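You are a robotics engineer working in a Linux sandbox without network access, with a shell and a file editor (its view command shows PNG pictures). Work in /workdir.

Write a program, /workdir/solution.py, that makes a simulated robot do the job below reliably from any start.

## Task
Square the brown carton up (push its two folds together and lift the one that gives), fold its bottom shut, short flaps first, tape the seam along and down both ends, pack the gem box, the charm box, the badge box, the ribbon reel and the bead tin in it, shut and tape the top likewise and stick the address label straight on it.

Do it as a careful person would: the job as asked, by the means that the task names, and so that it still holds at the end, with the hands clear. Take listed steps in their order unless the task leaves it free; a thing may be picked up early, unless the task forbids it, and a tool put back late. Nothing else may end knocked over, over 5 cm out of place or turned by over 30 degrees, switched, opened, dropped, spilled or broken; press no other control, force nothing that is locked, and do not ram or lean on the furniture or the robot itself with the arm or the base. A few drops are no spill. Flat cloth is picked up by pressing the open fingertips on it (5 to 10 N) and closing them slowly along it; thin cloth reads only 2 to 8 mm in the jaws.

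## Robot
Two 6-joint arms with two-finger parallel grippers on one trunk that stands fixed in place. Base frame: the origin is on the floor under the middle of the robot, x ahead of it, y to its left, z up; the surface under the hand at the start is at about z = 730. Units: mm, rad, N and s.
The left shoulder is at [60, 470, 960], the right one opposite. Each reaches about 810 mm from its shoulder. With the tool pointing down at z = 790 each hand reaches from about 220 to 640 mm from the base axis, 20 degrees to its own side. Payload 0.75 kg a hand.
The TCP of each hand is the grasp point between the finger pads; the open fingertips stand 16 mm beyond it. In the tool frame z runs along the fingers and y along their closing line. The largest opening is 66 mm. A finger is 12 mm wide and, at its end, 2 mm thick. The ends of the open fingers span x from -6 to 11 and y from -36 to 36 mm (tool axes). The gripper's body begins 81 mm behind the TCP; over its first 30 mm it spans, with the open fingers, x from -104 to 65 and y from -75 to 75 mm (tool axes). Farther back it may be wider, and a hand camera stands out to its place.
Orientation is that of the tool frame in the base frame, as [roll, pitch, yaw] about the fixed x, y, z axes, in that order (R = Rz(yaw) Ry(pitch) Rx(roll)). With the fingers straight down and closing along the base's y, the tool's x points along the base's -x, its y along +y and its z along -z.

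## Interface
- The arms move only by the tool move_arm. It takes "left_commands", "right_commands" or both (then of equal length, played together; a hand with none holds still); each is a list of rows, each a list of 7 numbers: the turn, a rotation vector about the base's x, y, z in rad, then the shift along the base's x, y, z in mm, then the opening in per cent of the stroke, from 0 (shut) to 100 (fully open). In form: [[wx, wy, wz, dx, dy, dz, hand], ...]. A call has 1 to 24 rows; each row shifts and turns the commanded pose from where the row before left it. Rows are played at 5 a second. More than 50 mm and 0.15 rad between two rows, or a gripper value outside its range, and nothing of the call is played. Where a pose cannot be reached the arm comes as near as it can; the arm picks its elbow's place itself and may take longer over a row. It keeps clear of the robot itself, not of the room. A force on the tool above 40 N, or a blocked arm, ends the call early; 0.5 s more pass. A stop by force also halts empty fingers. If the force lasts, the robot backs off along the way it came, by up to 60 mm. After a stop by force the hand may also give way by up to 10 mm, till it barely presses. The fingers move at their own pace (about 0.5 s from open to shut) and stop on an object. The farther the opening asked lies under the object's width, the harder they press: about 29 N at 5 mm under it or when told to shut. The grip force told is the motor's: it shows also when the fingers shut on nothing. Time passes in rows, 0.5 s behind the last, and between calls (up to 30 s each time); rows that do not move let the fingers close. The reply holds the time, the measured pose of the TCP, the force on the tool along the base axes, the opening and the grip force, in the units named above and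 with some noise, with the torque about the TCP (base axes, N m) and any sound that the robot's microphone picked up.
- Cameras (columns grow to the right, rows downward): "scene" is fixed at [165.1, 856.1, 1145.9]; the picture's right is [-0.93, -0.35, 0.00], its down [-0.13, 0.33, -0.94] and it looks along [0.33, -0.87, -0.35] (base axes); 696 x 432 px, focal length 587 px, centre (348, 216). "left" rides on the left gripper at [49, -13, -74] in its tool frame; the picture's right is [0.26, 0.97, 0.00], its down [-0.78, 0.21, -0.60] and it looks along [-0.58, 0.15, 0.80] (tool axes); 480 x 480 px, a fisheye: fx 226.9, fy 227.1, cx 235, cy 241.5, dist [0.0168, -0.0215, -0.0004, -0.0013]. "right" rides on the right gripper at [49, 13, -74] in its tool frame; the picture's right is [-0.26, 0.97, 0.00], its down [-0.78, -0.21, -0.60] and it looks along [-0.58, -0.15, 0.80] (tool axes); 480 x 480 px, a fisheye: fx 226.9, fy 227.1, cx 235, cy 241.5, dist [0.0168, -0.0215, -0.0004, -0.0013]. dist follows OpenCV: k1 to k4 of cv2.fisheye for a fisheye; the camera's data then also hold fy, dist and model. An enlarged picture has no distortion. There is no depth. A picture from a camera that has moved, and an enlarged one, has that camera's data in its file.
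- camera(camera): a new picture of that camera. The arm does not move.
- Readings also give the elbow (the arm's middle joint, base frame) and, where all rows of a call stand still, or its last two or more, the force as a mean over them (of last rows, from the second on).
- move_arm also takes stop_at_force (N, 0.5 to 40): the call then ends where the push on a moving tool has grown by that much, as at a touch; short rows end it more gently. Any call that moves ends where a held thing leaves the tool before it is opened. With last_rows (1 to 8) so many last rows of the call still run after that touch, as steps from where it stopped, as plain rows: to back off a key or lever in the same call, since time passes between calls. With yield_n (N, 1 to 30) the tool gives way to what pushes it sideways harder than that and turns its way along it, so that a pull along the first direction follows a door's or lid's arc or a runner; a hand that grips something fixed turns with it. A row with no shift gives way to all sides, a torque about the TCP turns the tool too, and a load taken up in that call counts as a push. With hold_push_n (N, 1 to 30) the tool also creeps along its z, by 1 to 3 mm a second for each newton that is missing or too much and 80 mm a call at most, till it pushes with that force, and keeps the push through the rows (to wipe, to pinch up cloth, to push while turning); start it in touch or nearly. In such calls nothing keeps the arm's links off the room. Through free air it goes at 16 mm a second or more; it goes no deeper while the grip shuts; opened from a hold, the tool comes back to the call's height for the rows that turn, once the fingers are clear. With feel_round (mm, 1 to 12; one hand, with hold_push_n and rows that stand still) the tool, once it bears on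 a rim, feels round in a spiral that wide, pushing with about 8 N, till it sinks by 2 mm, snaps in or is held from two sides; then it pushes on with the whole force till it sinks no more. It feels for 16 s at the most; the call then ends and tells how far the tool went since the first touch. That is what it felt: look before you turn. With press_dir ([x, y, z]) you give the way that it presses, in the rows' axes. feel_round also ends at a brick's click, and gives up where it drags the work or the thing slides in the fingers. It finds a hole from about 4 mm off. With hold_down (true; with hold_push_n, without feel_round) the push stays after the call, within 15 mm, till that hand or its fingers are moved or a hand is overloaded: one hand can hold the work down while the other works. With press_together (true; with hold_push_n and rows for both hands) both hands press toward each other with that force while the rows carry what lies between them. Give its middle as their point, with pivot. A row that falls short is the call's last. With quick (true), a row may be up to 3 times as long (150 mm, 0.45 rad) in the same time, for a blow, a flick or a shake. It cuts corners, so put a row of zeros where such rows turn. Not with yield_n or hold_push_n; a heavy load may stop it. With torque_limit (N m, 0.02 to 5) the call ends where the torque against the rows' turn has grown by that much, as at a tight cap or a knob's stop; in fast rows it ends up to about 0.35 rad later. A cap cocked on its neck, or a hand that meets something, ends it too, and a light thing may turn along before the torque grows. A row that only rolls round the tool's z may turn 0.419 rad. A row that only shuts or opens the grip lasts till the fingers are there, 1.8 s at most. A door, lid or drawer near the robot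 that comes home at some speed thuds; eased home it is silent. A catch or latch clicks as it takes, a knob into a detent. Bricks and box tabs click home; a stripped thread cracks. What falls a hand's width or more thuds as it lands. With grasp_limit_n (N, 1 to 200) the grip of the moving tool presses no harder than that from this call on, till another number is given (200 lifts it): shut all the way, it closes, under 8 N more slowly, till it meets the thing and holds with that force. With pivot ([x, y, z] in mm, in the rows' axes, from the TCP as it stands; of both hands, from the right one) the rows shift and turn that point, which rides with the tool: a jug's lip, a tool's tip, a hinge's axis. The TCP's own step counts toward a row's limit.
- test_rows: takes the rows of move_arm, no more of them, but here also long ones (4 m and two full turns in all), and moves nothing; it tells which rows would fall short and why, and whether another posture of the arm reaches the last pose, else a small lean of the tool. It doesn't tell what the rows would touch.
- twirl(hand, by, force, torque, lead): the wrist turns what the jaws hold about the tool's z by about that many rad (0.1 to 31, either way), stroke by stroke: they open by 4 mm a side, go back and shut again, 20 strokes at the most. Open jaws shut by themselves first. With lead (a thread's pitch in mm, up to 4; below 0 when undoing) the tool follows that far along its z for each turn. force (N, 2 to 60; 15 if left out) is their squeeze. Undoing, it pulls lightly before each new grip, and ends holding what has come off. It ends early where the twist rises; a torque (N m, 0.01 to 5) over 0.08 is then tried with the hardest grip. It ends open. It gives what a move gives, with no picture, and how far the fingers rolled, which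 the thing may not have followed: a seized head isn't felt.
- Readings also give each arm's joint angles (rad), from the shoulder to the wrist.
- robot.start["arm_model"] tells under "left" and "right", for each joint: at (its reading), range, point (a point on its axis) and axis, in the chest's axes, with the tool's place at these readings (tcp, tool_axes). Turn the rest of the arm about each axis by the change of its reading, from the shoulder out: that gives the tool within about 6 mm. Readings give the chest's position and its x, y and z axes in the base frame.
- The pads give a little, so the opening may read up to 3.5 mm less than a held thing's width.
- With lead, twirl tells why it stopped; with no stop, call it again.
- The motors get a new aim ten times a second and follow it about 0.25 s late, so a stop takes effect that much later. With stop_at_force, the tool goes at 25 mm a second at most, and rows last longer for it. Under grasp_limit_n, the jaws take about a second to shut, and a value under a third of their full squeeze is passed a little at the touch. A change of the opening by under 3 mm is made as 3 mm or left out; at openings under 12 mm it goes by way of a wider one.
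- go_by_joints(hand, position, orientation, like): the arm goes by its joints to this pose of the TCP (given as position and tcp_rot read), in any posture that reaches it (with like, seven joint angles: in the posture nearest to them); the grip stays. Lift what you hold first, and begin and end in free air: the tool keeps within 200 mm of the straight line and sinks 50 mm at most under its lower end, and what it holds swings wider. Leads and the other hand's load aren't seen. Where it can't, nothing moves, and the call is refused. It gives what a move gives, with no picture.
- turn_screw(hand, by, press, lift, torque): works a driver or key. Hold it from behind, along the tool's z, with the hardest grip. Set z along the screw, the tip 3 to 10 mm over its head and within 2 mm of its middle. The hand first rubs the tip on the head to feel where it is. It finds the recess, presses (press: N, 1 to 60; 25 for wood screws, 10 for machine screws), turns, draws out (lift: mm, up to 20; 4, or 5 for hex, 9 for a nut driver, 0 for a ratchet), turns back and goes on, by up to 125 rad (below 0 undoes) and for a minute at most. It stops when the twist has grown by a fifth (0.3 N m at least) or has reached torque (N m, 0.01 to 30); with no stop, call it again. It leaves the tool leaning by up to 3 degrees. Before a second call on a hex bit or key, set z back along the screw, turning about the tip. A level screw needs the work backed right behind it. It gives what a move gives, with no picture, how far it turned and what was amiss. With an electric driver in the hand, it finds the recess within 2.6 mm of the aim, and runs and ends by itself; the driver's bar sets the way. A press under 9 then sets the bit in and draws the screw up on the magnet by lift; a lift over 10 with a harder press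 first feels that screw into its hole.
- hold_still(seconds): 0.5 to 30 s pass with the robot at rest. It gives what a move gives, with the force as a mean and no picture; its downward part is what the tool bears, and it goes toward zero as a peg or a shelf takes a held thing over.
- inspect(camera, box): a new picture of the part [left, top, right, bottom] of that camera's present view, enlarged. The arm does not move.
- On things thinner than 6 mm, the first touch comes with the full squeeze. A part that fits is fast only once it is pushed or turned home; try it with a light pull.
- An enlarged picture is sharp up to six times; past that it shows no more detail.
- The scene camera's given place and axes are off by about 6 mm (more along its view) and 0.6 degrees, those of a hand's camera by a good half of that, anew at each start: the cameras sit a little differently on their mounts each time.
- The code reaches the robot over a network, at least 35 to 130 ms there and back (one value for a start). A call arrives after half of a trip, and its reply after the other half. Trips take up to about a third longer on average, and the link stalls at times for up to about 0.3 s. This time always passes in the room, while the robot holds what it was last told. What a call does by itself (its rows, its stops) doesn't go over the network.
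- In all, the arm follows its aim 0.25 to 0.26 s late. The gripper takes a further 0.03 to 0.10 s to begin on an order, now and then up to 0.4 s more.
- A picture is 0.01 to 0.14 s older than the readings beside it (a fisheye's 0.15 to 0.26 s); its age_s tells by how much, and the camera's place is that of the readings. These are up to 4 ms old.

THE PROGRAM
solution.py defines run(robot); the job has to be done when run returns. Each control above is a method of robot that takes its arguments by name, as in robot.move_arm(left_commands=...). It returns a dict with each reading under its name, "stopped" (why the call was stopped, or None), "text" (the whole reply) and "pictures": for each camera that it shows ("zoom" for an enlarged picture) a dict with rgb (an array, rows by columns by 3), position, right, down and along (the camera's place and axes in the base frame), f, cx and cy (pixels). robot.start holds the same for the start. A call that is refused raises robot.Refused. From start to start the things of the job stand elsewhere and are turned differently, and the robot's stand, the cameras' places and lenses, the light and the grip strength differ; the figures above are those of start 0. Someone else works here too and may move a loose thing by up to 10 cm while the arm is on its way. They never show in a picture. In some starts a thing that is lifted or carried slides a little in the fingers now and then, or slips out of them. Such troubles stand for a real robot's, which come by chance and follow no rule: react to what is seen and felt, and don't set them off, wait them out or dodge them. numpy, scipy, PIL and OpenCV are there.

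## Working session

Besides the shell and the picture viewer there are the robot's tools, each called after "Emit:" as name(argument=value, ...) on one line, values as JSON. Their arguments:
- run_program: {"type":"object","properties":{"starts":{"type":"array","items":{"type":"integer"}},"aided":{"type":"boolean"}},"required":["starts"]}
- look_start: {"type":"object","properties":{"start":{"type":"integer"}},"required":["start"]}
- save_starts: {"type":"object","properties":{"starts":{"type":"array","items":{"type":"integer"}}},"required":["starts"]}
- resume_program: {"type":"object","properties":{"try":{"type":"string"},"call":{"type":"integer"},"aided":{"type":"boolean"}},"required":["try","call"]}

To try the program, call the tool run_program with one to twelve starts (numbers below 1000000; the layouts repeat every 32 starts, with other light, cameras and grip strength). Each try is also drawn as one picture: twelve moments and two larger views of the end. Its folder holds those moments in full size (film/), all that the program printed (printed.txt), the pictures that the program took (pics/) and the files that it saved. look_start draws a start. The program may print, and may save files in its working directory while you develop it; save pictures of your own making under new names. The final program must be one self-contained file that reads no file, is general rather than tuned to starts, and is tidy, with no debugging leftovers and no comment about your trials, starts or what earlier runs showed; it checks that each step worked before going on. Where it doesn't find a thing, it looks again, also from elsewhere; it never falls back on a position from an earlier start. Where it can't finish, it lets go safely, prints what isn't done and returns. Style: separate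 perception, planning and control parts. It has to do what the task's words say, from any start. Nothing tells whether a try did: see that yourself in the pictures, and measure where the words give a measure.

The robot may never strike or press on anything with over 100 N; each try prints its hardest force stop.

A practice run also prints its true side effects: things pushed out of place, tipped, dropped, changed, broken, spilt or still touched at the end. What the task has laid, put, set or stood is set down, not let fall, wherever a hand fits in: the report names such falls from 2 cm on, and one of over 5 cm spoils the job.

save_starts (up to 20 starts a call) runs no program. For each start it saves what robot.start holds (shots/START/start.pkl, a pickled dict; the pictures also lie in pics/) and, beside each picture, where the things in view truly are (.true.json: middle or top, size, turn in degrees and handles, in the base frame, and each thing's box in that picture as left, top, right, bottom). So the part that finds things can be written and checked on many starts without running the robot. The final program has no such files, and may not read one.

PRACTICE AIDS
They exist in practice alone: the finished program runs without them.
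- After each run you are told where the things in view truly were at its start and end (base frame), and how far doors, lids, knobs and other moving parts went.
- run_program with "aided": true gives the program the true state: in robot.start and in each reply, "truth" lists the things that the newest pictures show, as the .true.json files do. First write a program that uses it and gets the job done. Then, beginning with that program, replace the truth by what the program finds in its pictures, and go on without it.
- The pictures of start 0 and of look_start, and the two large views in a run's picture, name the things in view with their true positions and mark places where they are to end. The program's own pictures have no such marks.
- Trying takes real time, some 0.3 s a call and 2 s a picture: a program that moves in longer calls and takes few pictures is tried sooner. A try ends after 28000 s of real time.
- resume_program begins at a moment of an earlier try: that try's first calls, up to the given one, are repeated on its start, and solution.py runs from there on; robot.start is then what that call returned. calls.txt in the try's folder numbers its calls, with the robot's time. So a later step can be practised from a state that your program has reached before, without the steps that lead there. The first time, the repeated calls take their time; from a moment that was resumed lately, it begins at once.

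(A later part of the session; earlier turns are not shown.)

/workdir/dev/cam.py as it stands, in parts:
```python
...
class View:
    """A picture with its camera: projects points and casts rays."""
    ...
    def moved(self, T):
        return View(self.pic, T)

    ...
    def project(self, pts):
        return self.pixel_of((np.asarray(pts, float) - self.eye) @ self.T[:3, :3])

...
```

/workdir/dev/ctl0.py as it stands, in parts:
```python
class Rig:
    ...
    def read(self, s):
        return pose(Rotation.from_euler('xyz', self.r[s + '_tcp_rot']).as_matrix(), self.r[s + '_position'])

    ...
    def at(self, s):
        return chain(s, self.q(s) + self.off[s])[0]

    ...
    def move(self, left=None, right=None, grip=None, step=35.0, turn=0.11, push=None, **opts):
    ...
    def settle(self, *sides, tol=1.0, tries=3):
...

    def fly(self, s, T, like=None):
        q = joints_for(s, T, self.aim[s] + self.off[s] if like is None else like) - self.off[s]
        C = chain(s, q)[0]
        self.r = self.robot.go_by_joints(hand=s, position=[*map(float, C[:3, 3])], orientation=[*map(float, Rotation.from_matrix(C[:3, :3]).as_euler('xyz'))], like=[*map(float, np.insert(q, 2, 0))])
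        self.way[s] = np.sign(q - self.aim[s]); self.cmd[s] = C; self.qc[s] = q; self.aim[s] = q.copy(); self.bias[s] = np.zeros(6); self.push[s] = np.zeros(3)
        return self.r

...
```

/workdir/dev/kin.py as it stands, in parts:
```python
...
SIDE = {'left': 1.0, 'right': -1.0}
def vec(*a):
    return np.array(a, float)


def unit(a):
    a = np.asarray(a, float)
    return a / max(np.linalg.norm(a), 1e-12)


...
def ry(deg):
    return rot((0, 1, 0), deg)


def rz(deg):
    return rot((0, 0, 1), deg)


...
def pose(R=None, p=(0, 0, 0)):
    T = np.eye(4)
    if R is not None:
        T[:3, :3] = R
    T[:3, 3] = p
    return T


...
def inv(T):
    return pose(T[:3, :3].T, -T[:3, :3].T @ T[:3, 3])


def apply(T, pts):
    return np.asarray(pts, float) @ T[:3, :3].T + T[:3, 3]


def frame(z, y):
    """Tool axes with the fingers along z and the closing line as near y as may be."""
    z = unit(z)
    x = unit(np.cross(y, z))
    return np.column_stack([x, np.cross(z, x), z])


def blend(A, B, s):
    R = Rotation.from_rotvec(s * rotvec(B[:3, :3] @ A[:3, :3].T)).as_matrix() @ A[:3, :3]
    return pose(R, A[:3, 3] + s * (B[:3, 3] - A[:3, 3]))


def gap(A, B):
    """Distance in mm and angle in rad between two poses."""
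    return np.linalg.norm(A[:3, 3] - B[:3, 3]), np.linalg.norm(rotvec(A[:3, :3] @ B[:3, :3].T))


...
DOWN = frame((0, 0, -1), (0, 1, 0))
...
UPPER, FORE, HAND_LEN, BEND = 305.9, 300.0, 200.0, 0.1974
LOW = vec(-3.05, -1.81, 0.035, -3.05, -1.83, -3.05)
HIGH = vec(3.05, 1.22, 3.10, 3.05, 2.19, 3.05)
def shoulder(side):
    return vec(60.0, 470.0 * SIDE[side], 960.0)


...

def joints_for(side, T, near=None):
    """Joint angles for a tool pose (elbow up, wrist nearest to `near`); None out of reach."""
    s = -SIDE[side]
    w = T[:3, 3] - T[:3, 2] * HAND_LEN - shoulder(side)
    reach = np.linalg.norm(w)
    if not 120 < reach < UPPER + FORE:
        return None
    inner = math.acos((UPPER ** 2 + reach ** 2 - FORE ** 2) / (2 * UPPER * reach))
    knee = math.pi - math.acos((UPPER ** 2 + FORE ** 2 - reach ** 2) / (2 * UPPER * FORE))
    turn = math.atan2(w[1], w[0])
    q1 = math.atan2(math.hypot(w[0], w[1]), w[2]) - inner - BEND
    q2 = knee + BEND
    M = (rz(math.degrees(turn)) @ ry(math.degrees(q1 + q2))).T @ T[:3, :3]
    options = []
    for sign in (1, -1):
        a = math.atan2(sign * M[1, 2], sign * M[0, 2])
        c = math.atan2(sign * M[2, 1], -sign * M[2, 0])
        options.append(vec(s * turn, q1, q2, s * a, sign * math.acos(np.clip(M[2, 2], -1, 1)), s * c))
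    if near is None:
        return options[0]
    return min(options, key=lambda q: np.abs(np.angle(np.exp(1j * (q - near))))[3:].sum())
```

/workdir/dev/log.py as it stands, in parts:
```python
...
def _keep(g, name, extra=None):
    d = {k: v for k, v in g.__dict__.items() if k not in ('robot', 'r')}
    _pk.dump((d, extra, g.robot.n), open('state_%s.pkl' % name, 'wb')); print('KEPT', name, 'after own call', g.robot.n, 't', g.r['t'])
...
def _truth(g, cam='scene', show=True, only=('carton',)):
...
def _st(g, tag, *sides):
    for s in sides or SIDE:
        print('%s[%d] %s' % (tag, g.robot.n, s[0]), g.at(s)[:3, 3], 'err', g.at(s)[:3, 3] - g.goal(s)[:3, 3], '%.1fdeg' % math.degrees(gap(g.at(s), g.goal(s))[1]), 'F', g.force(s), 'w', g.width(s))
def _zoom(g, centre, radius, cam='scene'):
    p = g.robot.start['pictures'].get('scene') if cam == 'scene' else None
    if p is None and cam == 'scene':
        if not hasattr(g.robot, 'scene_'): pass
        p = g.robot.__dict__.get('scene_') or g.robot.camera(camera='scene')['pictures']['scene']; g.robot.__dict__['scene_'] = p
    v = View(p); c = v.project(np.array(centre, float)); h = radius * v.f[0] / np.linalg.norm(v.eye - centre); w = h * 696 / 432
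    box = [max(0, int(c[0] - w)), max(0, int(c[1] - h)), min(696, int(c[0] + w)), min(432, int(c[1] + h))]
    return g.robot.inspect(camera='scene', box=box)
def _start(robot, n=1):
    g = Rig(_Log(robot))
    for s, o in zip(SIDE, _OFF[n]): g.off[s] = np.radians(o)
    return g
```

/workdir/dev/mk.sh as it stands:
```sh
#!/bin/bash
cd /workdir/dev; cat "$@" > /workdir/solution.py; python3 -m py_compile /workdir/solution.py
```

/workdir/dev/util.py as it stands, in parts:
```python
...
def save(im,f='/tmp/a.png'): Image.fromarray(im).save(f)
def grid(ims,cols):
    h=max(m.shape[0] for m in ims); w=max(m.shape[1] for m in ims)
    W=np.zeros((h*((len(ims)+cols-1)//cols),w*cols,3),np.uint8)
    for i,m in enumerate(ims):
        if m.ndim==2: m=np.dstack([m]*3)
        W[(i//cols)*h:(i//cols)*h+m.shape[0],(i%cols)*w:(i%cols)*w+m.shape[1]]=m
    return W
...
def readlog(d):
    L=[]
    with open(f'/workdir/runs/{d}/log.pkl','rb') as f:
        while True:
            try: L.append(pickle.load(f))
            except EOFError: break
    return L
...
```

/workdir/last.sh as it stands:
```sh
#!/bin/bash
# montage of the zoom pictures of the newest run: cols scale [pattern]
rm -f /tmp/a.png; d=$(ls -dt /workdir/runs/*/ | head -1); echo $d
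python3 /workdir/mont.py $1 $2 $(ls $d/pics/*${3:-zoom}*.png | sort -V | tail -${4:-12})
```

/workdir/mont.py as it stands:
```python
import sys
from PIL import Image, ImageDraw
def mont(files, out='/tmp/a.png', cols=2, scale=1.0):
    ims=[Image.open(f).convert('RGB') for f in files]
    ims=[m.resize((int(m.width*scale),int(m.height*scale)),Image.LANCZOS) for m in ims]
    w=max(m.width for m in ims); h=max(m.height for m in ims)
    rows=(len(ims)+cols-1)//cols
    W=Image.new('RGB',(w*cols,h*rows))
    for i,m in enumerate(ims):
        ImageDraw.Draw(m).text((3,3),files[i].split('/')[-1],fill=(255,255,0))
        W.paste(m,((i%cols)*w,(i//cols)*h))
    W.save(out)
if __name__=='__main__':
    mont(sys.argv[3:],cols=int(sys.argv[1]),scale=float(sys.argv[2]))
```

```bash
cd /workdir; ls runs; ls runs/00[1-5]*/pics | head -60; python3 -c "
import json,glob
seen=set()
for f in sorted(glob.glob('shots/*/pics/*.true.json')):
    d=json.load(open(f))
    for k in d:
        if k!='things' and k not in seen: seen.add(k); print(k, d[k])
    for t in d['things']:
        if t['name'] not in seen:
            seen.add(t['name'])
            if 'carton' not in t['name'] and 'box' not in t['name']: print(f,t)
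"
```

```text
003_start2
004_start0
005_start0
006_start0
006_start1
006_start3
007_start1
008_start1
009_start1
010_start1
011_start1
012_start1
013_start0
014_start1
015_start1
runs/003_start2/pics:
000_left.json
000_left.png
000_right.json
000_right.png
000_scene.json
000_scene.png
001_zoom.json
001_zoom.png
002_zoom.json
002_zoom.png
003_zoom.json
003_zoom.png
004_zoom.json
004_zoom.png
006_right.json
006_right.png

runs/004_start0/pics:
000_left.json
000_left.png
000_right.json
000_right.png
000_scene.json
000_scene.png
001_zoom.json
001_zoom.png
002_zoom.json
002_zoom.png
003_zoom.json
003_zoom.png
004_zoom.json
004_zoom.png
005_zoom.json
005_zoom.png
006_zoom.json
006_zoom.png
008_right.json
008_right.png

runs/005_start0/pics:
000_left.json
000_left.png
000_right.json
000_right.png
000_scene.json
000_scene.png
time_s 0.0
shots/0/pics/000_left.true.json {'name': 'ribbon reel', 'centre': [418.0, 303.0, 744.0], 'size': [52.0, 52.0, 28.0], 'yaw': 28.0, 'tilt': 0, 'foot_top_z': [730.0, 758.0], 'box': [231, 113, 268, 148]}
shots/0/pics/000_left.true.json {'name': 'bead tin', 'centre': [630.0, 352.0, 743.0], 'size': [54.0, 54.0, 26.0], 'yaw': -41.0, 'tilt': 0, 'foot_top_z': [730.0, 756.0], 'box': [226, 230, 255, 258]}
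shots/0/pics/000_left.true.json {'name': 'address label', 'centre': [528.0, -499.0, 805.0], 'size': [76.0, 114.0, 0.0], 'yaw': -85.0, 'tilt': 0, 'foot_top_z': [804.0, 806.0]}
shots/11/pics/000_left.true.json {'name': 'red tape gun', 'centre': [499.0, -331.0, 759.0], 'size': [307.0, 125.0, 58.0], 'yaw': 2.0, 'tilt': 0, 'foot_top_z': [730.0, 788.0], 'handles': [[406.0, -352.0, 759.0]]}
```

```bash
cd /workdir; python3 mont.py 2 1 runs/004_start0/pics/00[1-6]_zoom.png; cp /tmp/a.png /tmp/b.png; python3 mont.py 2 1 runs/005_start0/pics/*zoom.png; ls runs/005_start0/pics/
```

```text
000_left.json
000_left.png
000_right.json
000_right.png
000_scene.json
000_scene.pngTraceback (most recent call last):
  File "/workdir/mont.py", line 14, in <module>
    mont(sys.argv[3:],cols=int(sys.argv[1]),scale=float(sys.argv[2]))
    ~~~~^^^^^^^^^^^^^^^^^^^^^^^^^^^^^^^^^^^^^^^^^^^^^^^^^^^^^^^^^^^^^
  File "/workdir/mont.py", line 4, in mont
    ims=[Image.open(f).convert('RGB') for f in files]
         ~~~~~~~~~~^^^
    fp = builtins.open(filename, "rb")
FileNotFoundError: [Errno 2] No such file or directory: 'runs/005_start0/pics/*zoom.png'
```

View /tmp/b.png

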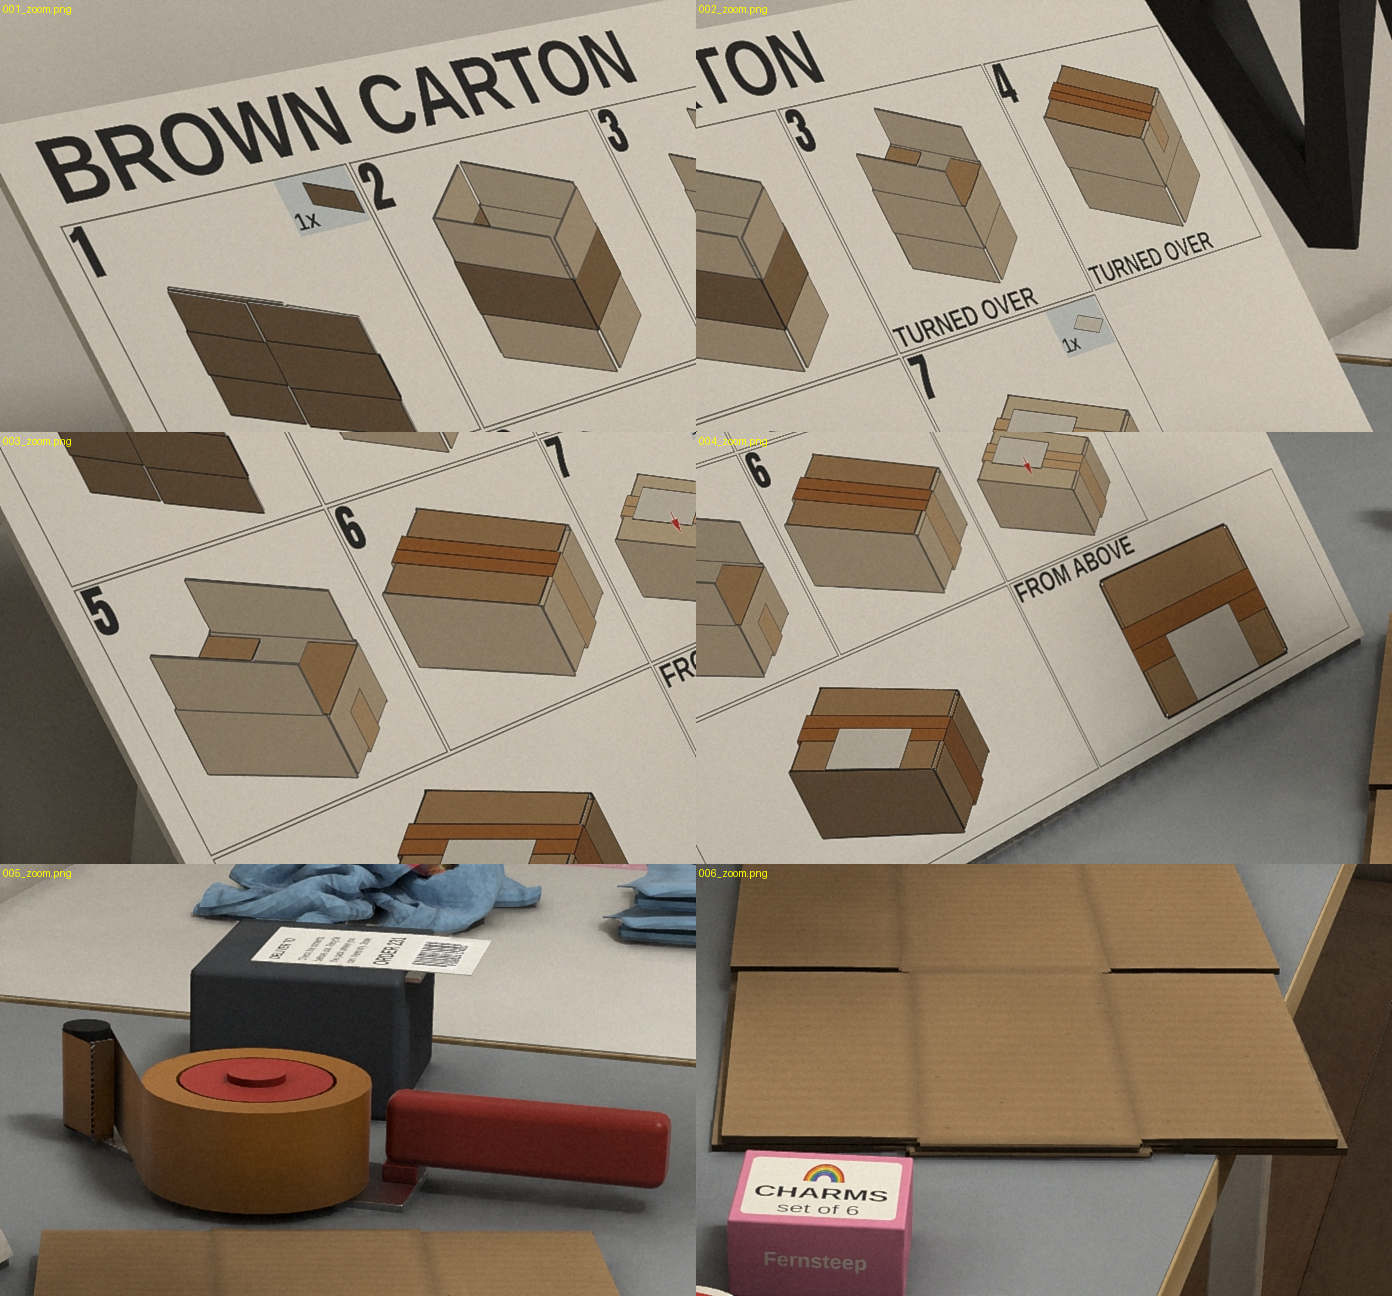

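```bash
cd /workdir/dev; cat > e5.py <<'EOF'

def look(g,s,at,eye_h,R,box=(120,120,360,360)):
    # put the camera eye_h above the point, looking straight at it
    C=pose(np.column_stack([(-0.26*-SIDE[s]*-1,0.97,0),(0,0,0),(0,0,0)]),(0,0,0))
def run(robot):
    g=_start(robot); out=[]
    p=robot.start['pictures']['right']; M=inv(g.read('right'))@View(p).T; print(np.round(M,3).tolist())
    g.fly('left',pose(DOWN,(350,400,1000)))
    first=True
    for target,d,h in (((500,-290,759),(0,0,-1),260),((630,-270,759),(0,0,-1),190),((630,-270,759),(0.1,-0.8,-1),200),((630,-270,759),(0.1,0.9,-1),200),((420,-300,759),(0,0,-1),190)):
        z=unit(d); x=unit(np.cross((-1,0,0),z)); C=pose(np.column_stack([-x,np.cross(z,-x),z]),np.array(target)-z*h)
        T=C@inv(M)
        if T[0,2]<0: 
            C[:3,:2]*=-1; T=C@inv(M)
        print(T[:3,3],T[:3,2],joints_for('right',T))
        if joints_for('right',T) is None: continue
        g.fly('right',T); g.robot.hold_still(seconds=0.5)
        b=(75,80,395,400) if first else (160,165,310,315); first=False
        r=g.robot.inspect(camera='right',box=list(b)); g.r=r if 'right_position' in r else g.r
        out.append((r['pictures']['zoom'],g.at('right'),g.read('right'),M))
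    _pk.dump(out,open('gun.pkl','wb'))
EOF
./mk.sh kin.py cam.py ctl0.py log.py e5.py
```

```text
(no output)
```

Emit:
run_program(starts=[1], aided=true)

```text
start 1: the program ran to its end; ended at 18 s after 16 calls; force stops 0; side effects: none; picture: runs/016_start1/film.png
truly, at the start (base frame, mm): brown carton middle [460.0, 80.0, 732.0], turned -90.0 degrees; gem box middle [380.0, 421.0, 744.0], turned -55.0 degrees; brown carton inside top [420.0, 80.0, 808.0], turned -90.0 degrees; charm box middle [486.0, 463.0, 745.0], turned 130.0 degrees; badge box middle [359.0, 238.0, 742.0], turned -20.0 degrees; ribbon reel middle [455.0, 284.0, 744.0], turned 162.0 degrees; bead tin middle [622.0, 427.0, 743.0], turned 68.0 degrees; address label middle [515.0, -440.0, 805.0], turned -90.0 degrees; brown carton back bottom flap middle [376.0, -70.0, 741.0], turned to 0.0 degrees (shut 90.0, open 0.0); brown carton back wall middle [460.0, -70.0, 741.0], turned to 178.0 degrees (shut 90.0, open 0.0); brown carton front bottom flap middle [376.0, 80.0, 732.0], turned to 0.0 degrees (shut 90.0, open 0.0); brown carton left bottom flap middle [380.0, 115.0, 738.0], turned to 0.0 degrees (shut 90.0, open 0.0); brown carton left wall middle [460.0, 115.0, 738.0], turned to 2.0 degrees (shut 90.0, open 0.0); brown carton back top flap middle [544.0, -70.0, 741.0], turned to 0.0 degrees (shut 90.0, open 0.0); brown carton front top flap middle [544.0, 80.0, 732.0], turned to 0.0 degrees (shut 90.0, open 0.0); brown carton left top flap middle [540.0, 115.0, 738.0], turned to 0.0 degrees (shut 90.0, open 0.0)
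truly, at the end (base frame, mm): brown carton middle [460.0, 80.0, 732.0], turned -90.0 degrees; gem box middle [380.0, 421.0, 744.0], turned -55.0 degrees; brown carton inside top [420.0, 80.0, 808.0], turned -90.0 degrees; charm box middle [486.0, 463.0, 745.0], turned 130.0 degrees; badge box middle [359.0, 238.0, 742.0], turned -20.0 degrees; ribbon reel middle [455.0, 284.0, 744.0], turned 162.0 degrees; bead tin middle [622.0, 427.0, 743.0], turned 68.0 degrees; address label middle [515.0, -440.0, 805.0], turned -90.0 degrees; red tape gun middle [499.0, -281.0, 759.0], turned 2.0 degrees; label feeder middle [541.0, -440.0, 767.0], turned -90.0 degrees; brown carton right wall middle [460.0, -105.0, 734.0], turned to 2.0 degrees (shut 90.0, open 0.0); brown carton right top flap middle [540.0, -105.0, 734.0], turned to -0.0 degrees (shut 90.0, open 0.0); brown carton back wall middle [460.0, -70.0, 741.0], turned to 178.0 degrees (shut 90.0, open 0.0); brown carton back bottom flap middle [376.0, -70.0, 741.0], turned to 0.0 degrees (shut 90.0, open 0.0); brown carton back top flap middle [544.0, -70.0, 741.0], turned to 0.0 degrees (shut 90.0, open 0.0); brown carton left bottom flap middle [380.0, 115.0, 738.0], turned to 0.0 degrees (shut 90.0, open 0.0)
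truly, parts that move: brown carton back bottom flap turns from 90 (shut) to 0 (open) degrees: 0 at the start, 0 to 0 on the way, 0 at the end; brown carton back wall turns from 90 (shut) to 0 (open) degrees: 178 at the start, 178 to 178 on the way, 178 at the end; brown carton front bottom flap turns from 90 (shut) to 0 (open) degrees: 0 at the start, 0 to 0 on the way, 0 at the end; brown carton left bottom flap turns from 90 (shut) to 0 (open) degrees: 0 at the start, 0 to 0 on the way, 0 at the end; brown carton left wall turns from 90 (shut) to 0 (open) degrees: 2 at the start, 2 to 2 on the way, 2 at the end; brown carton back top flap turns from 90 (shut) to 0 (open) degrees: 0 at the start, 0 to 0 on the way, 0 at the end; brown carton front top flap turns from 90 (shut) to 0 (open) degrees: 0 at the start, 0 to 0 on the way, 0 at the end; brown carton left top flap turns from 90 (shut) to 0 (open) degrees: 0 at the start, 0 to 0 on the way, 0 at the end
[[-0.256, -0.776, -0.577, 48.423], [0.967, -0.205, -0.154, 13.345], [0.001, -0.597, 0.802, -74.805], [0.0, 0.0, 0.0, 1.0]]
[ 504.4 -289.6  929. ] [ 0.6 -0.  -0.8] [ 0.5  0.2  1.9 -0.6  0.5 -2.4]
[ 634.4 -269.6  859. ] [ 0.6 -0.  -0.8] [ 0.4  0.7  1.4 -0.5  0.5 -2.6]
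[ 625.8 -201.   844.7] [ 0.7 -0.5 -0.6] [ 0.7  1.   0.9 -1.   1.2 -2.5]
[ 626.2 -343.3  841.1] [ 0.7  0.5 -0.6] [0.1 0.6 1.7 1.8 0.5 1.7]
[ 424.4 -299.6  859. ] [ 0.6 -0.  -0.8] [ 0.6  0.1  2.3 -1.2  0.4 -1.8]
```

```bash
cd /workdir; ./last.sh 3 0.9; cat runs/016_start1/pics/00*_zoom.json | head -30 | tr -d '\n ' | cut -c1-600
```

```text
/workdir/runs/016_start1/
{"position":[498.1,-291.5,1012.1],"right":[-0.0279,-0.9987,-0.0433],"down":[-0.9993,0.0267,0.0276],"along":[-0.0264,0.044,-0.9986],"f":214.7,"cx":239.8,"cy":243.6,"age_s":0.183}{"position":[625.8,-273.5,946.3],"right":[-0.0246,-0.9986,-0.0467],"down":[-0.9995,0.0237,0.0195],"along":[-0.0184,0.0471,-0.9988],"f":673.7,"cx":239.8,"cy":244.9,"age_s":0.206}
```

View /tmp/a.png

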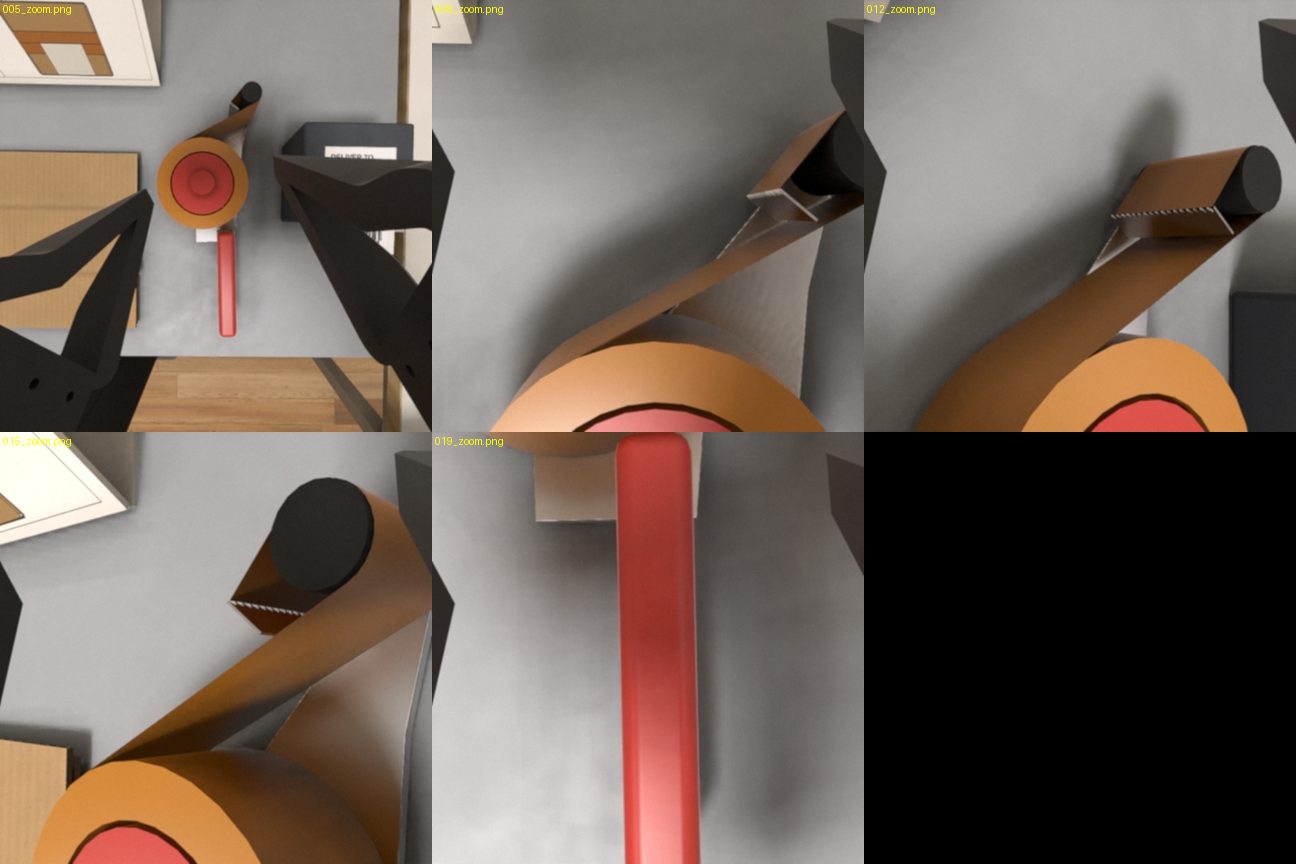

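```bash
cd /workdir/dev; cat >> util.py <<'EOF'
def ortho(v,z,xr,yr,s=2.0,gridstep=20):
    xs=np.arange(xr[1],xr[0],-1/s); ys=np.arange(yr[1],yr[0],-1/s)
    X,Y=np.meshgrid(xs,ys,indexing='ij'); P=np.dstack([X,Y,np.full_like(X,z)])
    px=v.project(P).astype(np.float32); im=cv2.remap(v.rgb,px[...,0],px[...,1],cv2.INTER_CUBIC)
    if gridstep:
        for x in np.arange(math.ceil(xr[0]/gridstep)*gridstep,xr[1],gridstep):
            r=int((xr[1]-x)*s); im[r:r+1,::4]=(0,255,0); cv2.putText(im,str(int(x)),(2,r-2),0,0.35,(255,255,0),1)
        for y in np.arange(math.ceil(yr[0]/gridstep)*gridstep,yr[1],gridstep):
            c=int((yr[1]-y)*s); im[::4,c:c+1]=(0,255,0); cv2.putText(im,str(int(y)),(c+2,10),0,0.35,(255,255,0),1)
    return im
EOF
cat > t8.py <<'EOF'
exec(open('/workdir/dev/util.py').read())
out=pickle.load(open('/workdir/runs/016_start1/gun.pkl','rb'))
V=[]
for p,at,rd,M in out:
    v=View(p); V.append(v.moved(at@inv(rd)@v.T))
save(grid([ortho(V[0],785,(330,680),(-370,-200),2.5),ortho(V[2],785,(560,680),(-370,-250),4,10),ortho(V[3],785,(560,680),(-370,-250),4,10)],3))
EOF
python3 t8.py
```

```text
(no output)
```

View /tmp/a.png

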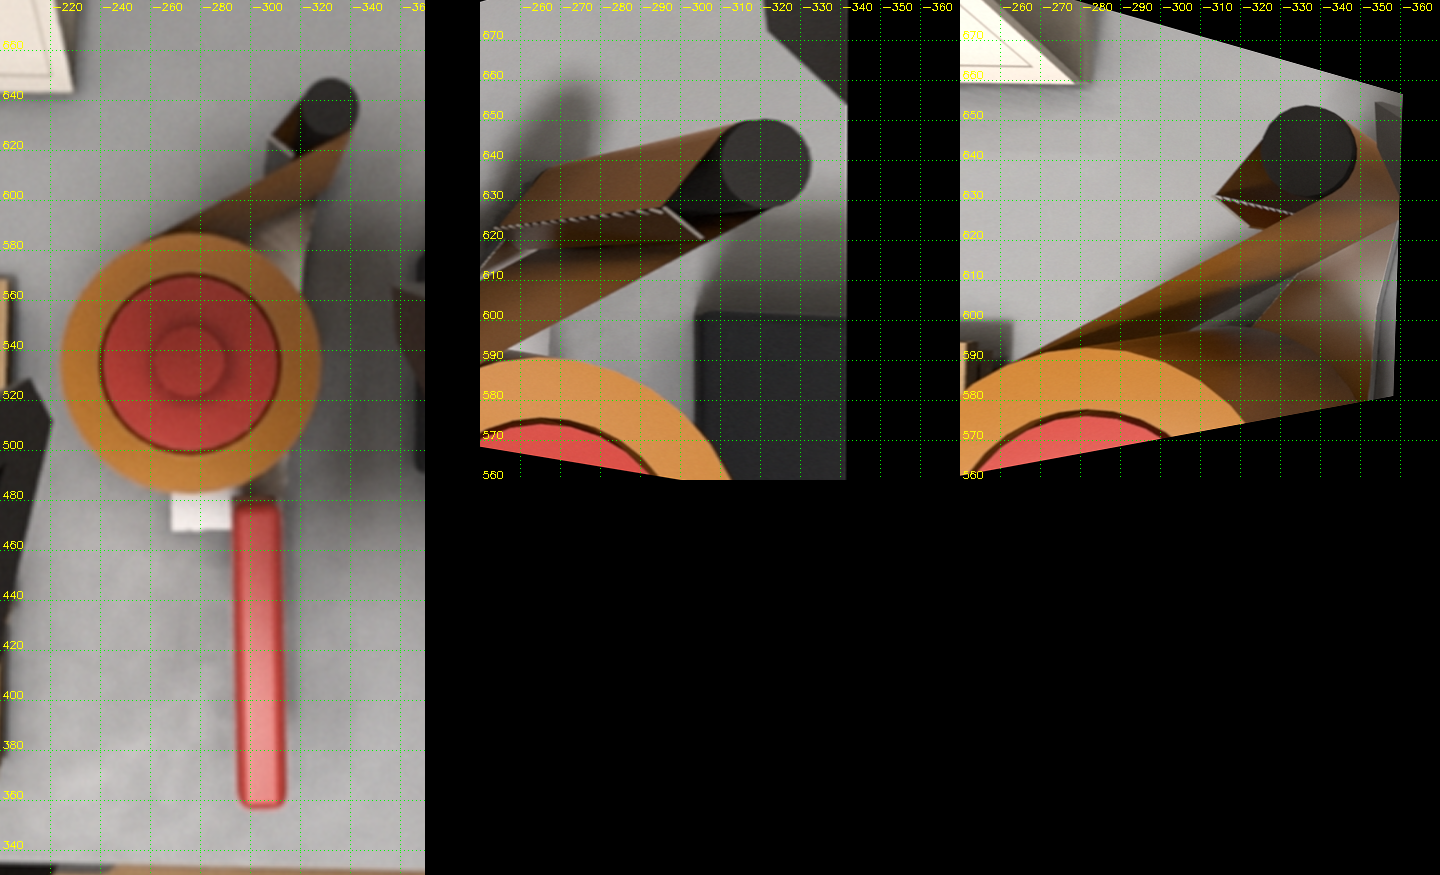

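```bash
cd /workdir/dev
cat > e6.py <<'EOF'

def tipat(R,tip,local=(0,0,16)): return pose(R,np.array(tip)-R@np.array(local))
def run(robot):
    g=_start(robot)
    s,c=math.sin,math.cos; rad=math.radians
    L=lambda x,z,t=33: tipat(frame((s(rad(t)),0,-c(rad(t))),(-1,0,0)),(x,70,z),(1.5,0,16))
    R=lambda y,z,t=25: tipat(frame((0,s(rad(t)),-c(rad(t))),(1,0,0)),(440,y,z),(-4,0,16))
    g.fly('left',L(330,860)); g.fly('right',R(-200,860))
    g.move(L(325,750),R(-200,750),grip={'left':0,'right':60})
    g.move(L(325,724),R(-200,724),step=10); _st(g,'touch')
    zl=apply(g.at('left'),(1.5,0,16))[2]; zr=apply(g.at('right'),(-4,0,16))[2]; print(zl,zr)
    g.move(L(342,zl+20),R(-200,zr+1.5)); g.settle('left','right'); _st(g,'over')
    g.robot.inspect(camera='left',box=[175,140,295,260])
    g.move(L(342,zl-1),step=5); _st(g,'ledge'); print(apply(g.at('left'),(1.5,0,16)),'dz',apply(g.at('left'),(1.5,0,16))[2]-zl)
    g.robot.inspect(camera='left',box=[175,140,295,260])
    g.move(right=R(-176,zr+1.5),step=4); _st(g,'in'); _truth(g)
    arc=lambda a: (-176+150*(1-c(rad(a))),zr+1.5+150*s(rad(a))-5-a/8)
    for a1,a2 in ((2,15),(15,45),(45,90)):
        A=np.linspace(a1,a2,8)[1:]
        g.move(right=[R(*arc(a)) for a in A]); _st(g,'arc%d'%a2); _truth(g)
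        _zoom(g,(460,50,780),200)
    _keep(g,'squared')
    for a in (90,100,110,120,135):
        g.move(right=[R(*arc(b)) for b in np.linspace(80,a,5)],step=15); _st(g,'over%d'%a,'right'); _truth(g)
        g.move(right=[R(*arc(b)) for b in np.linspace(a,55,8)],step=15); _truth(g)
        g.robot.hold_still(seconds=5); _truth(g)
    _zoom(g,(460,50,780),200)
EOF
./mk.sh kin.py cam.py ctl0.py log.py e6.py
```

```text
(no output)
```

Emit:
run_program(starts=[1], aided=true)

```text
start 1: the program crashed; ended at 11 s after 6 calls; force stops 0; side effects: none; picture: runs/017_start1/film.png
truly, at the start (base frame, mm): brown carton middle [460.0, 80.0, 732.0], turned -90.0 degrees; gem box middle [380.0, 421.0, 744.0], turned -55.0 degrees; brown carton inside top [420.0, 80.0, 808.0], turned -90.0 degrees; charm box middle [486.0, 463.0, 745.0], turned 130.0 degrees; badge box middle [359.0, 238.0, 742.0], turned -20.0 degrees; ribbon reel middle [455.0, 284.0, 744.0], turned 162.0 degrees; bead tin middle [622.0, 427.0, 743.0], turned 68.0 degrees; address label middle [515.0, -440.0, 805.0], turned -90.0 degrees; brown carton back bottom flap middle [376.0, -70.0, 741.0], turned to 0.0 degrees (shut 90.0, open 0.0); brown carton back wall middle [460.0, -70.0, 741.0], turned to 178.0 degrees (shut 90.0, open 0.0); brown carton front bottom flap middle [376.0, 80.0, 732.0], turned to 0.0 degrees (shut 90.0, open 0.0); brown carton left bottom flap middle [380.0, 115.0, 738.0], turned to 0.0 degrees (shut 90.0, open 0.0); brown carton left wall middle [460.0, 115.0, 738.0], turned to 2.0 degrees (shut 90.0, open 0.0); brown carton back top flap middle [544.0, -70.0, 741.0], turned to 0.0 degrees (shut 90.0, open 0.0); brown carton front top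 flap middle [544.0, 80.0, 732.0], turned to 0.0 degrees (shut 90.0, open 0.0); brown carton left top flap middle [540.0, 115.0, 738.0], turned to 0.0 degrees (shut 90.0, open 0.0)
truly, at the end (base frame, mm): brown carton middle [460.0, 80.0, 732.0], turned -90.0 degrees; gem box middle [380.0, 421.0, 744.0], turned -55.0 degrees; brown carton inside top [420.0, 80.0, 808.0], turned -90.0 degrees; charm box middle [486.0, 463.0, 745.0], turned 130.0 degrees; badge box middle [359.0, 238.0, 742.0], turned -20.0 degrees; ribbon reel middle [455.0, 284.0, 744.0], turned 162.0 degrees; bead tin middle [622.0, 427.0, 743.0], turned 68.0 degrees; address label middle [515.0, -440.0, 805.0], turned -90.0 degrees; brown carton front bottom flap middle [376.0, 80.0, 732.0], turned to 0.0 degrees (shut 90.0, open 0.0); brown carton left bottom flap middle [380.0, 115.0, 738.0], turned to 0.0 degrees (shut 90.0, open 0.0); brown carton right wall middle [460.0, -105.0, 734.0], turned to 2.0 degrees (shut 90.0, open 0.0); red tape gun middle [499.0, -281.0, 759.0], turned 2.0 degrees; brown carton right bottom flap middle [380.0, -105.0, 734.0], turned to -0.0 degrees (shut 90.0, open 0.0); brown carton back wall middle [460.0, -70.0, 741.0], turned to 178.0 degrees (shut 90.0, open 0.0); brown carton left wall middle [460.0, 115.0, 738.0], turned to 2.0 degrees (shut 90.0, open 0.0); brown carton right top flap middle [540.0, -105.0, 734.0], turned to -0.0 degrees (shut 90.0, open 0.0)
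truly, parts that move: brown carton back bottom flap turns from 90 (shut) to 0 (open) degrees: 0 at the start, 0 to 0 on the way, 0 at the end; brown carton back wall turns from 90 (shut) to 0 (open) degrees: 178 at the start, 178 to 178 on the way, 178 at the end; brown carton front bottom flap turns from 90 (shut) to 0 (open) degrees: 0 at the start, 0 to 0 on the way, 0 at the end; brown carton left bottom flap turns from 90 (shut) to 0 (open) degrees: 0 at the start, 0 to 0 on the way, 0 at the end; brown carton left wall turns from 90 (shut) to 0 (open) degrees: 2 at the start, 2 to 2 on the way, 2 at the end; brown carton back top flap turns from 90 (shut) to 0 (open) degrees: 0 at the start, 0 to 0 on the way, 0 at the end; brown carton front top flap turns from 90 (shut) to 0 (open) degrees: 0 at the start, 0 to 0 on the way, 0 at the end; brown carton left top flap turns from 90 (shut) to 0 (open) degrees: 0 at the start, 0 to 0 on the way, 0 at the end
touch[4] l [317.2  77.3 739.8] err [0.9 5.8 2.3] 1.7deg F [-4.1  9.   8.3] w 0.0
touch[4] r [ 440.4 -204.9  740.4] err [ 0.4 -1.7  0.2] 0.1deg F [-7.3 -2.   6.7] w 39.8
726.4179286693472 724.1590979377452
Traceback (most recent call last):
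  File "solution.py", line 393, in run
    g.move(L(342,zl+20),R(-200,zr+1.5)); g.settle('left','right'); _st(g,'over')
                                         ~~~~~~~~^^^^^^^^^^^^^^^^
  File "solution.py", line 293, in settle
    self.send(Q)
    ~~~~~~~~~^^^
  File "solution.py", line 242, in send
    self.r = r = self.robot.move_arm(**args, **opts)
                 ~~~~~~~~~~~~~~~~~~~^^^^^^^^^^^^^^^^
  File "solution.py", line 343, in g
    r = f(**kw); self.n += 1; self._put(name, kw, r); self.last = r
Refused: row 1 steps farther than a row can; nothing moved
```

```bash
cd /workdir/dev; cat > t9.py <<'EOF'
exec(open('/workdir/dev/util.py').read())
for n,name,kw,r in readlog(sys.argv[1]):
    print(n,name,r['left_joint angles'],r['right_joint angles'], r['stopped'])
    if name=='go_by_joints': print(np.round(kw['like'],2))
EOF
python3 t9.py 017_start1
```

```text
0 start [0.4, 0.037, 0.0, 1.599, 0.0, 1.525, 0.396] [0.998, 0.768, 0.0, 0.559, 0.002, 1.84, 0.99] None
1 go_by_joints [1.227, 0.452, 0.0, 1.735, 2.332, -0.899, 0.049] [0.998, 0.768, 0.0, 0.571, 0.002, 1.831, 0.99] None
[ 1.23  0.42  0.    1.74 -0.81  0.9  -3.1 ]
2 go_by_joints [1.227, 0.452, 0.0, 1.737, 2.332, -0.899, 0.049] [0.442, 0.389, 0.0, 1.758, 0.562, 0.864, 1.703] None
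[0.44 0.36 0.   1.76 0.57 0.86 1.71]
3 move_arm [1.243, 0.66, 0.0, 1.772, 2.14, -0.721, 0.328] [0.435, 0.59, 0.0, 1.808, 0.737, 0.637, 1.475] None
4 move_arm [1.244, 0.721, 0.0, 1.765, 2.082, -0.686, 0.405] [0.435, 0.654, 0.0, 1.803, 0.789, 0.585, 1.412] None
5 move_arm [1.206, 0.681, 0.0, 1.745, 2.135, -0.703, 0.304] [0.435, 0.654, 0.0, 1.799, 0.78, 0.588, 1.424] None
```

```bash
cd /workdir/dev; python3 - <<'EOF'
s=open('kin.py').read()
a=s.index('def joints_for')
s=s[:a]+'''def postures(side, T):
    """The two sets of joint angles (elbow up, wrist either way) that give a tool pose."""
    s = -SIDE[side]
    w = T[:3, 3] - T[:3, 2] * HAND_LEN - shoulder(side)
    reach = np.linalg.norm(w)
    if not 120 < reach < UPPER + FORE - 0.5:
        return []
    inner = math.acos((UPPER ** 2 + reach ** 2 - FORE ** 2) / (2 * UPPER * reach))
    knee = math.pi - math.acos((UPPER ** 2 + FORE ** 2 - reach ** 2) / (2 * UPPER * FORE))
    turn = math.atan2(w[1], w[0])
    q1 = math.atan2(math.hypot(w[0], w[1]), w[2]) - inner - BEND
    q2 = knee + BEND
    M = (rz(math.degrees(turn)) @ ry(math.degrees(q1 + q2))).T @ T[:3, :3]
    options = []
    for sign in (1, -1):
        a = math.atan2(sign * M[1, 2], sign * M[0, 2])
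        c = math.atan2(sign * M[2, 1], -sign * M[2, 0])
        options.append(vec(s * turn, q1, q2, s * a, sign * math.acos(np.clip(M[2, 2], -1, 1)), s * c))
    return options


def joints_for(side, T, near):
    """The posture for a tool pose that lies nearest to `near`; None out of reach."""
    options = [near + np.angle(np.exp(1j * (q - near))) for q in postures(side, T)]
    return min(options, key=lambda q: np.abs(q - near).sum()) if options else None


def between(poses, step=35.0, turn=0.11):
    """The path through some poses in small steps, without the first pose."""
    out = []
    for A, B in zip(poses, poses[1:]):
        d, a = gap(A, B)
        n = max(1, math.ceil(max(d / step, a / turn)))
        out += [blend(A, B, (i + 1) / n) for i in range(n)]
    return out


def room(q):
    """How far in rad a posture is from the joints' ends, a straight elbow and a straight wrist."""
    return min((q - LOW).min(), (HIGH - q).min(), q[2] - 0.35, abs(q[4]) - 0.1)


def follow(side, poses, q):
    """Postures along a path from the posture q on, and the least room on the way."""
    out, least = [], room(q)
    for T in poses:
        nxt = joints_for(side, T, q)
        if nxt is None:
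            return None, -9.0
        least = min(least, room(nxt), 1.0 - np.abs(nxt - q).max())
        q = nxt
        out.append(q)
    return out, least


def best_posture(side, poses, near=None):
    """The posture to begin a path in, and the least room on the way."""
    found = [(follow(side, between(poses), q)[1], q) for q in postures(side, poses[0])]
    if not found:
        return None, -9.0
    away = (lambda q: 0.0) if near is None else (lambda q: 0.01 * np.abs(q - near).sum())
    least, q = max(found, key=lambda f: min(f[0], 0.2) - away(f[1]))
    return q, least
'''
open('kin.py','w').write(s)
s=open('ctl0.py').read()
s=s.replace('''    def fly(self, s, T, like=None):
        q = joints_for(s, T, self.aim[s] + self.off[s] if like is None else like) - self.off[s]
''','''    def fly(self, s, T, then=()):
        q, least = best_posture(s, [T, *then], self.aim[s] + self.off[s])
        if least < 0.05: print('TIGHT', s, least, q)
        q = q - self.off[s]
''')
s=s.replace('''        self.way[s] = np.sign(q - self.aim[s]); self.cmd''','''        if np.abs(self.q(s) - q).max() > 0.3: raise RuntimeError('other posture %s %s' % (q, self.q(s)))
        self.way[s] = np.sign(q - self.aim[s]); self.cmd''')
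open('ctl0.py','w').write(s)
s=open('e6.py').read()
s=s.replace("-c(rad(t))),(-1,0,0)),(x,70,z)","-c(rad(t))),(1,0,0)),(x,70,z)")
open('e6.py','w').write(s)
EOF
./mk.sh kin.py cam.py ctl0.py log.py e6.py
```

```text
(no output)
```

Emit:
run_program(starts=[1], aided=true)

```text
start 1: the program ran to its end; ended at 83 s after 53 calls; force stops 0; side effects: none; picture: runs/018_start1/film.png
truly, at the start (base frame, mm): brown carton middle [460.0, 80.0, 732.0], turned -90.0 degrees; gem box middle [380.0, 421.0, 744.0], turned -55.0 degrees; brown carton inside top [420.0, 80.0, 808.0], turned -90.0 degrees; charm box middle [486.0, 463.0, 745.0], turned 130.0 degrees; badge box middle [359.0, 238.0, 742.0], turned -20.0 degrees; ribbon reel middle [455.0, 284.0, 744.0], turned 162.0 degrees; bead tin middle [622.0, 427.0, 743.0], turned 68.0 degrees; address label middle [515.0, -440.0, 805.0], turned -90.0 degrees; brown carton back bottom flap middle [376.0, -70.0, 741.0], turned to 0.0 degrees (shut 90.0, open 0.0); brown carton back wall middle [460.0, -70.0, 741.0], turned to 178.0 degrees (shut 90.0, open 0.0); brown carton front bottom flap middle [376.0, 80.0, 732.0], turned to 0.0 degrees (shut 90.0, open 0.0); brown carton left bottom flap middle [380.0, 115.0, 738.0], turned to 0.0 degrees (shut 90.0, open 0.0); brown carton left wall middle [460.0, 115.0, 738.0], turned to 2.0 degrees (shut 90.0, open 0.0); brown carton back top flap middle [544.0, -70.0, 741.0], turned to 0.0 degrees (shut 90.0, open 0.0); brown carton front top flap middle [544.0, 80.0, 732.0], turned to 0.0 degrees (shut 90.0, open 0.0); brown carton left top flap middle [540.0, 115.0, 738.0], turned to 0.0 degrees (shut 90.0, open 0.0)
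truly, at the end (base frame, mm): brown carton middle [470.0, 134.0, 732.0], turned -85.0 degrees; gem box middle [380.0, 421.0, 744.0], turned -55.0 degrees; brown carton inside top [430.0, 131.0, 808.0], turned -85.0 degrees; charm box middle [486.0, 463.0, 745.0], turned 130.0 degrees; badge box middle [363.0, 266.0, 742.0], turned -4.0 degrees; ribbon reel middle [455.0, 284.0, 744.0], turned 162.0 degrees; bead tin middle [622.0, 427.0, 743.0], turned 68.0 degrees; address label middle [515.0, -440.0, 805.0], turned -90.0 degrees; brown carton front bottom flap middle [386.0, 127.0, 732.0], turned to 0.5 degrees (shut 90.0, open 0.0); brown carton left bottom flap middle [387.0, 162.0, 738.0], turned to -0.2 degrees (shut 90.0, open 0.0); brown carton back bottom flap middle [400.0, -23.0, 741.0], turned to 0.0 degrees (shut 90.0, open 0.0); brown carton back wall middle [483.0, -15.0, 741.0], turned to 178.0 degrees (shut 90.0, open 0.0); brown carton left wall middle [466.0, 169.0, 738.0], turned to 2.0 degrees (shut 90.0, open 0.0); brown carton back top flap middle [567.0, -8.0, 741.0], turned to -0.1 degrees (shut 90.0, open 0.0); red tape gun middle [503.0, -282.0, 759.0], turned 1.0 degrees; brown carton front top flap middle [553.0, 142.0, 732.0], turned to 0.6 degrees (shut 90.0, open 0.0)
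truly, parts that move: brown carton back bottom flap turns from 90 (shut) to 0 (open) degrees: 0 at the start, 0 to 1.3 on the way, 0 at the end; brown carton back wall turns from 90 (shut) to 0 (open) degrees: 178 at the start, 178 to 178 on the way, 178 at the end; brown carton front bottom flap turns from 90 (shut) to 0 (open) degrees: 0 at the start, -1.6 to 0.7 on the way, 0.5 at the end; brown carton left bottom flap turns from 90 (shut) to 0 (open) degrees: 0 at the start, -0.3 to 2 on the way, -0.2 at the end; brown carton left wall turns from 90 (shut) to 0 (open) degrees: 2 at the start, 2 to 2 on the way, 2 at the end; brown carton back top flap turns from 90 (shut) to 0 (open) degrees: 0 at the start, -0.1 to 0.1 on the way, -0.1 at the end; brown carton front top flap turns from 90 (shut) to 0 (open) degrees: 0 at the start, -0.1 to 0.6 on the way, 0.6 at the end; brown carton left top flap turns from 90 (shut) to 0 (open) degrees: 0 at the start, -0.2 to 0 on the way, -0.2 at the end
-6.7] w 40.0
  truth[18]: brown carton [470. 134. 733.] yaw -85.0 tilt 0; FBF=0 LBF=-0 BBF=0 LW=2 BW=178 BTF=-0 FTF=1
arc90[20] l [337.8  68.9 739.5] err [4.5 0.4 1.1] 1.0deg F [-1.6  2.9  5.1] w 0.0
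arc90[20] r [437.6 -27.8 875.8] err [-2.4  1.3  0.6] 0.4deg F [-10.7 -10.1  -0.2] w 40.0
  truth[21]: brown carton [470. 134. 732.] yaw -85.0 tilt 0; FBF=0 LBF=-0 BBF=0 BW=178 LW=2 BTF=-0 FTF=1 LTF=-0
KEPT squared after own call 22 t 20.9
over90[23] r [439.7 -29.2 876.1] err [-0.3 -0.   0.9] 0.4deg F [ -9.4 -10.    0.9] w 40.0
  truth[24]: brown carton [470. 134. 732.] yaw -85.0 tilt 0; FBF=0 LBF=-0 BBF=0 BW=178 LW=2 BTF=-0 FTF=1 LTF=-0
  truth[26]: brown carton [470. 134. 732.] yaw -85.0 tilt 0; FBF=0 LBF=-0 BBF=0 BW=178 LW=2 BTF=-0 FTF=1
  truth[28]: brown carton [470. 134. 732.] yaw -85.0 tilt 0; FBF=0 LBF=-0 BBF=0 BW=178 LW=2 BTF=-0 FTF=1
over100[29] r [438.3  -1.6 871.6] err [-1.7  1.5 -0.1] 0.2deg F [-10.7 -11.2  -0.5] w 40.0
  truth[30]: brown carton [470. 134. 732.] yaw -85.0 tilt 0; FBF=0 LBF=-0 BBF=0 BW=178 LW=2 BTF=-0 FTF=1 LTF=-0
  truth[32]: brown carton [470. 134. 732.] yaw -85.0 tilt 0; FBF=0 LBF=-0 BBF=0 BW=178 LW=2 BTF=-0 FTF=1
  truth[34]: brown carton [470. 134. 732.] yaw -85.0 tilt 0; FBF=0 LBF=-0 BBF=0 BW=178 LW=2 BTF=-0 FTF=1
over110[35] r [437.6  23.1 865.3] err [-2.4  1.   1.7] 0.3deg F [-12.6 -12.6  -0.6] w 40.0
  truth[36]: brown carton [470. 134. 732.] yaw -85.0 tilt 0; FBF=0 LBF=-0 BBF=0 BW=178 LW=2 BTF=-0 FTF=1 LTF=-0
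  truth[38]: brown carton [470. 134. 732.] yaw -85.0 tilt 0; FBF=0 LBF=-0 BBF=0 BW=178 LW=2 BTF=-0 FTF=1
  truth[40]: brown carton [470. 134. 732.] yaw -85.0 tilt 0; FBF=0 LBF=-0 BBF=0 BW=178 LW=2 BTF=-0 FTF=1
over120[41] r [439.4  47.2 852. ] err [-0.6  1.4  0.7] 0.3deg F [-12.3 -15.8  -0.1] w 40.0
  truth[42]: brown carton [470. 134. 732.] yaw -85.0 tilt 0; FBF=0 LBF=-0 BBF=0 BW=178 LW=2 BTF=-0 FTF=1 LTF=-0
  truth[44]: brown carton [470. 134. 732.] yaw -85.0 tilt 0; FBF=0 LBF=-0 BBF=0 BW=178 LW=2 BTF=-0 FTF=1
  truth[46]: brown carton [470. 134. 732.] yaw -85.0 tilt 0; FBF=0 LBF=-0 BBF=0 BW=178 LW=2 BTF=-0 FTF=1
over135[47] r [440.1  77.5 828.1] err [0.1 0.6 2.5] 0.1deg F [-13.7 -16.3   0.8] w 40.0
  truth[48]: brown carton [470. 134. 732.] yaw -85.0 tilt 0; FBF=0 LBF=-0 BBF=0 LW=2 BW=178 FTF=1 LTF=-0 BTF=-0
  truth[50]: brown carton [470. 134. 732.] yaw -85.0 tilt 0; FBF=0 LBF=-0 BBF=0 BW=178 LW=2 BTF=-0 FTF=1
  truth[52]: brown carton [470. 134. 732.] yaw -85.0 tilt 0; FBF=0 LBF=-0 BBF=0 BW=178 LW=2 BTF=-0 FTF=1
```

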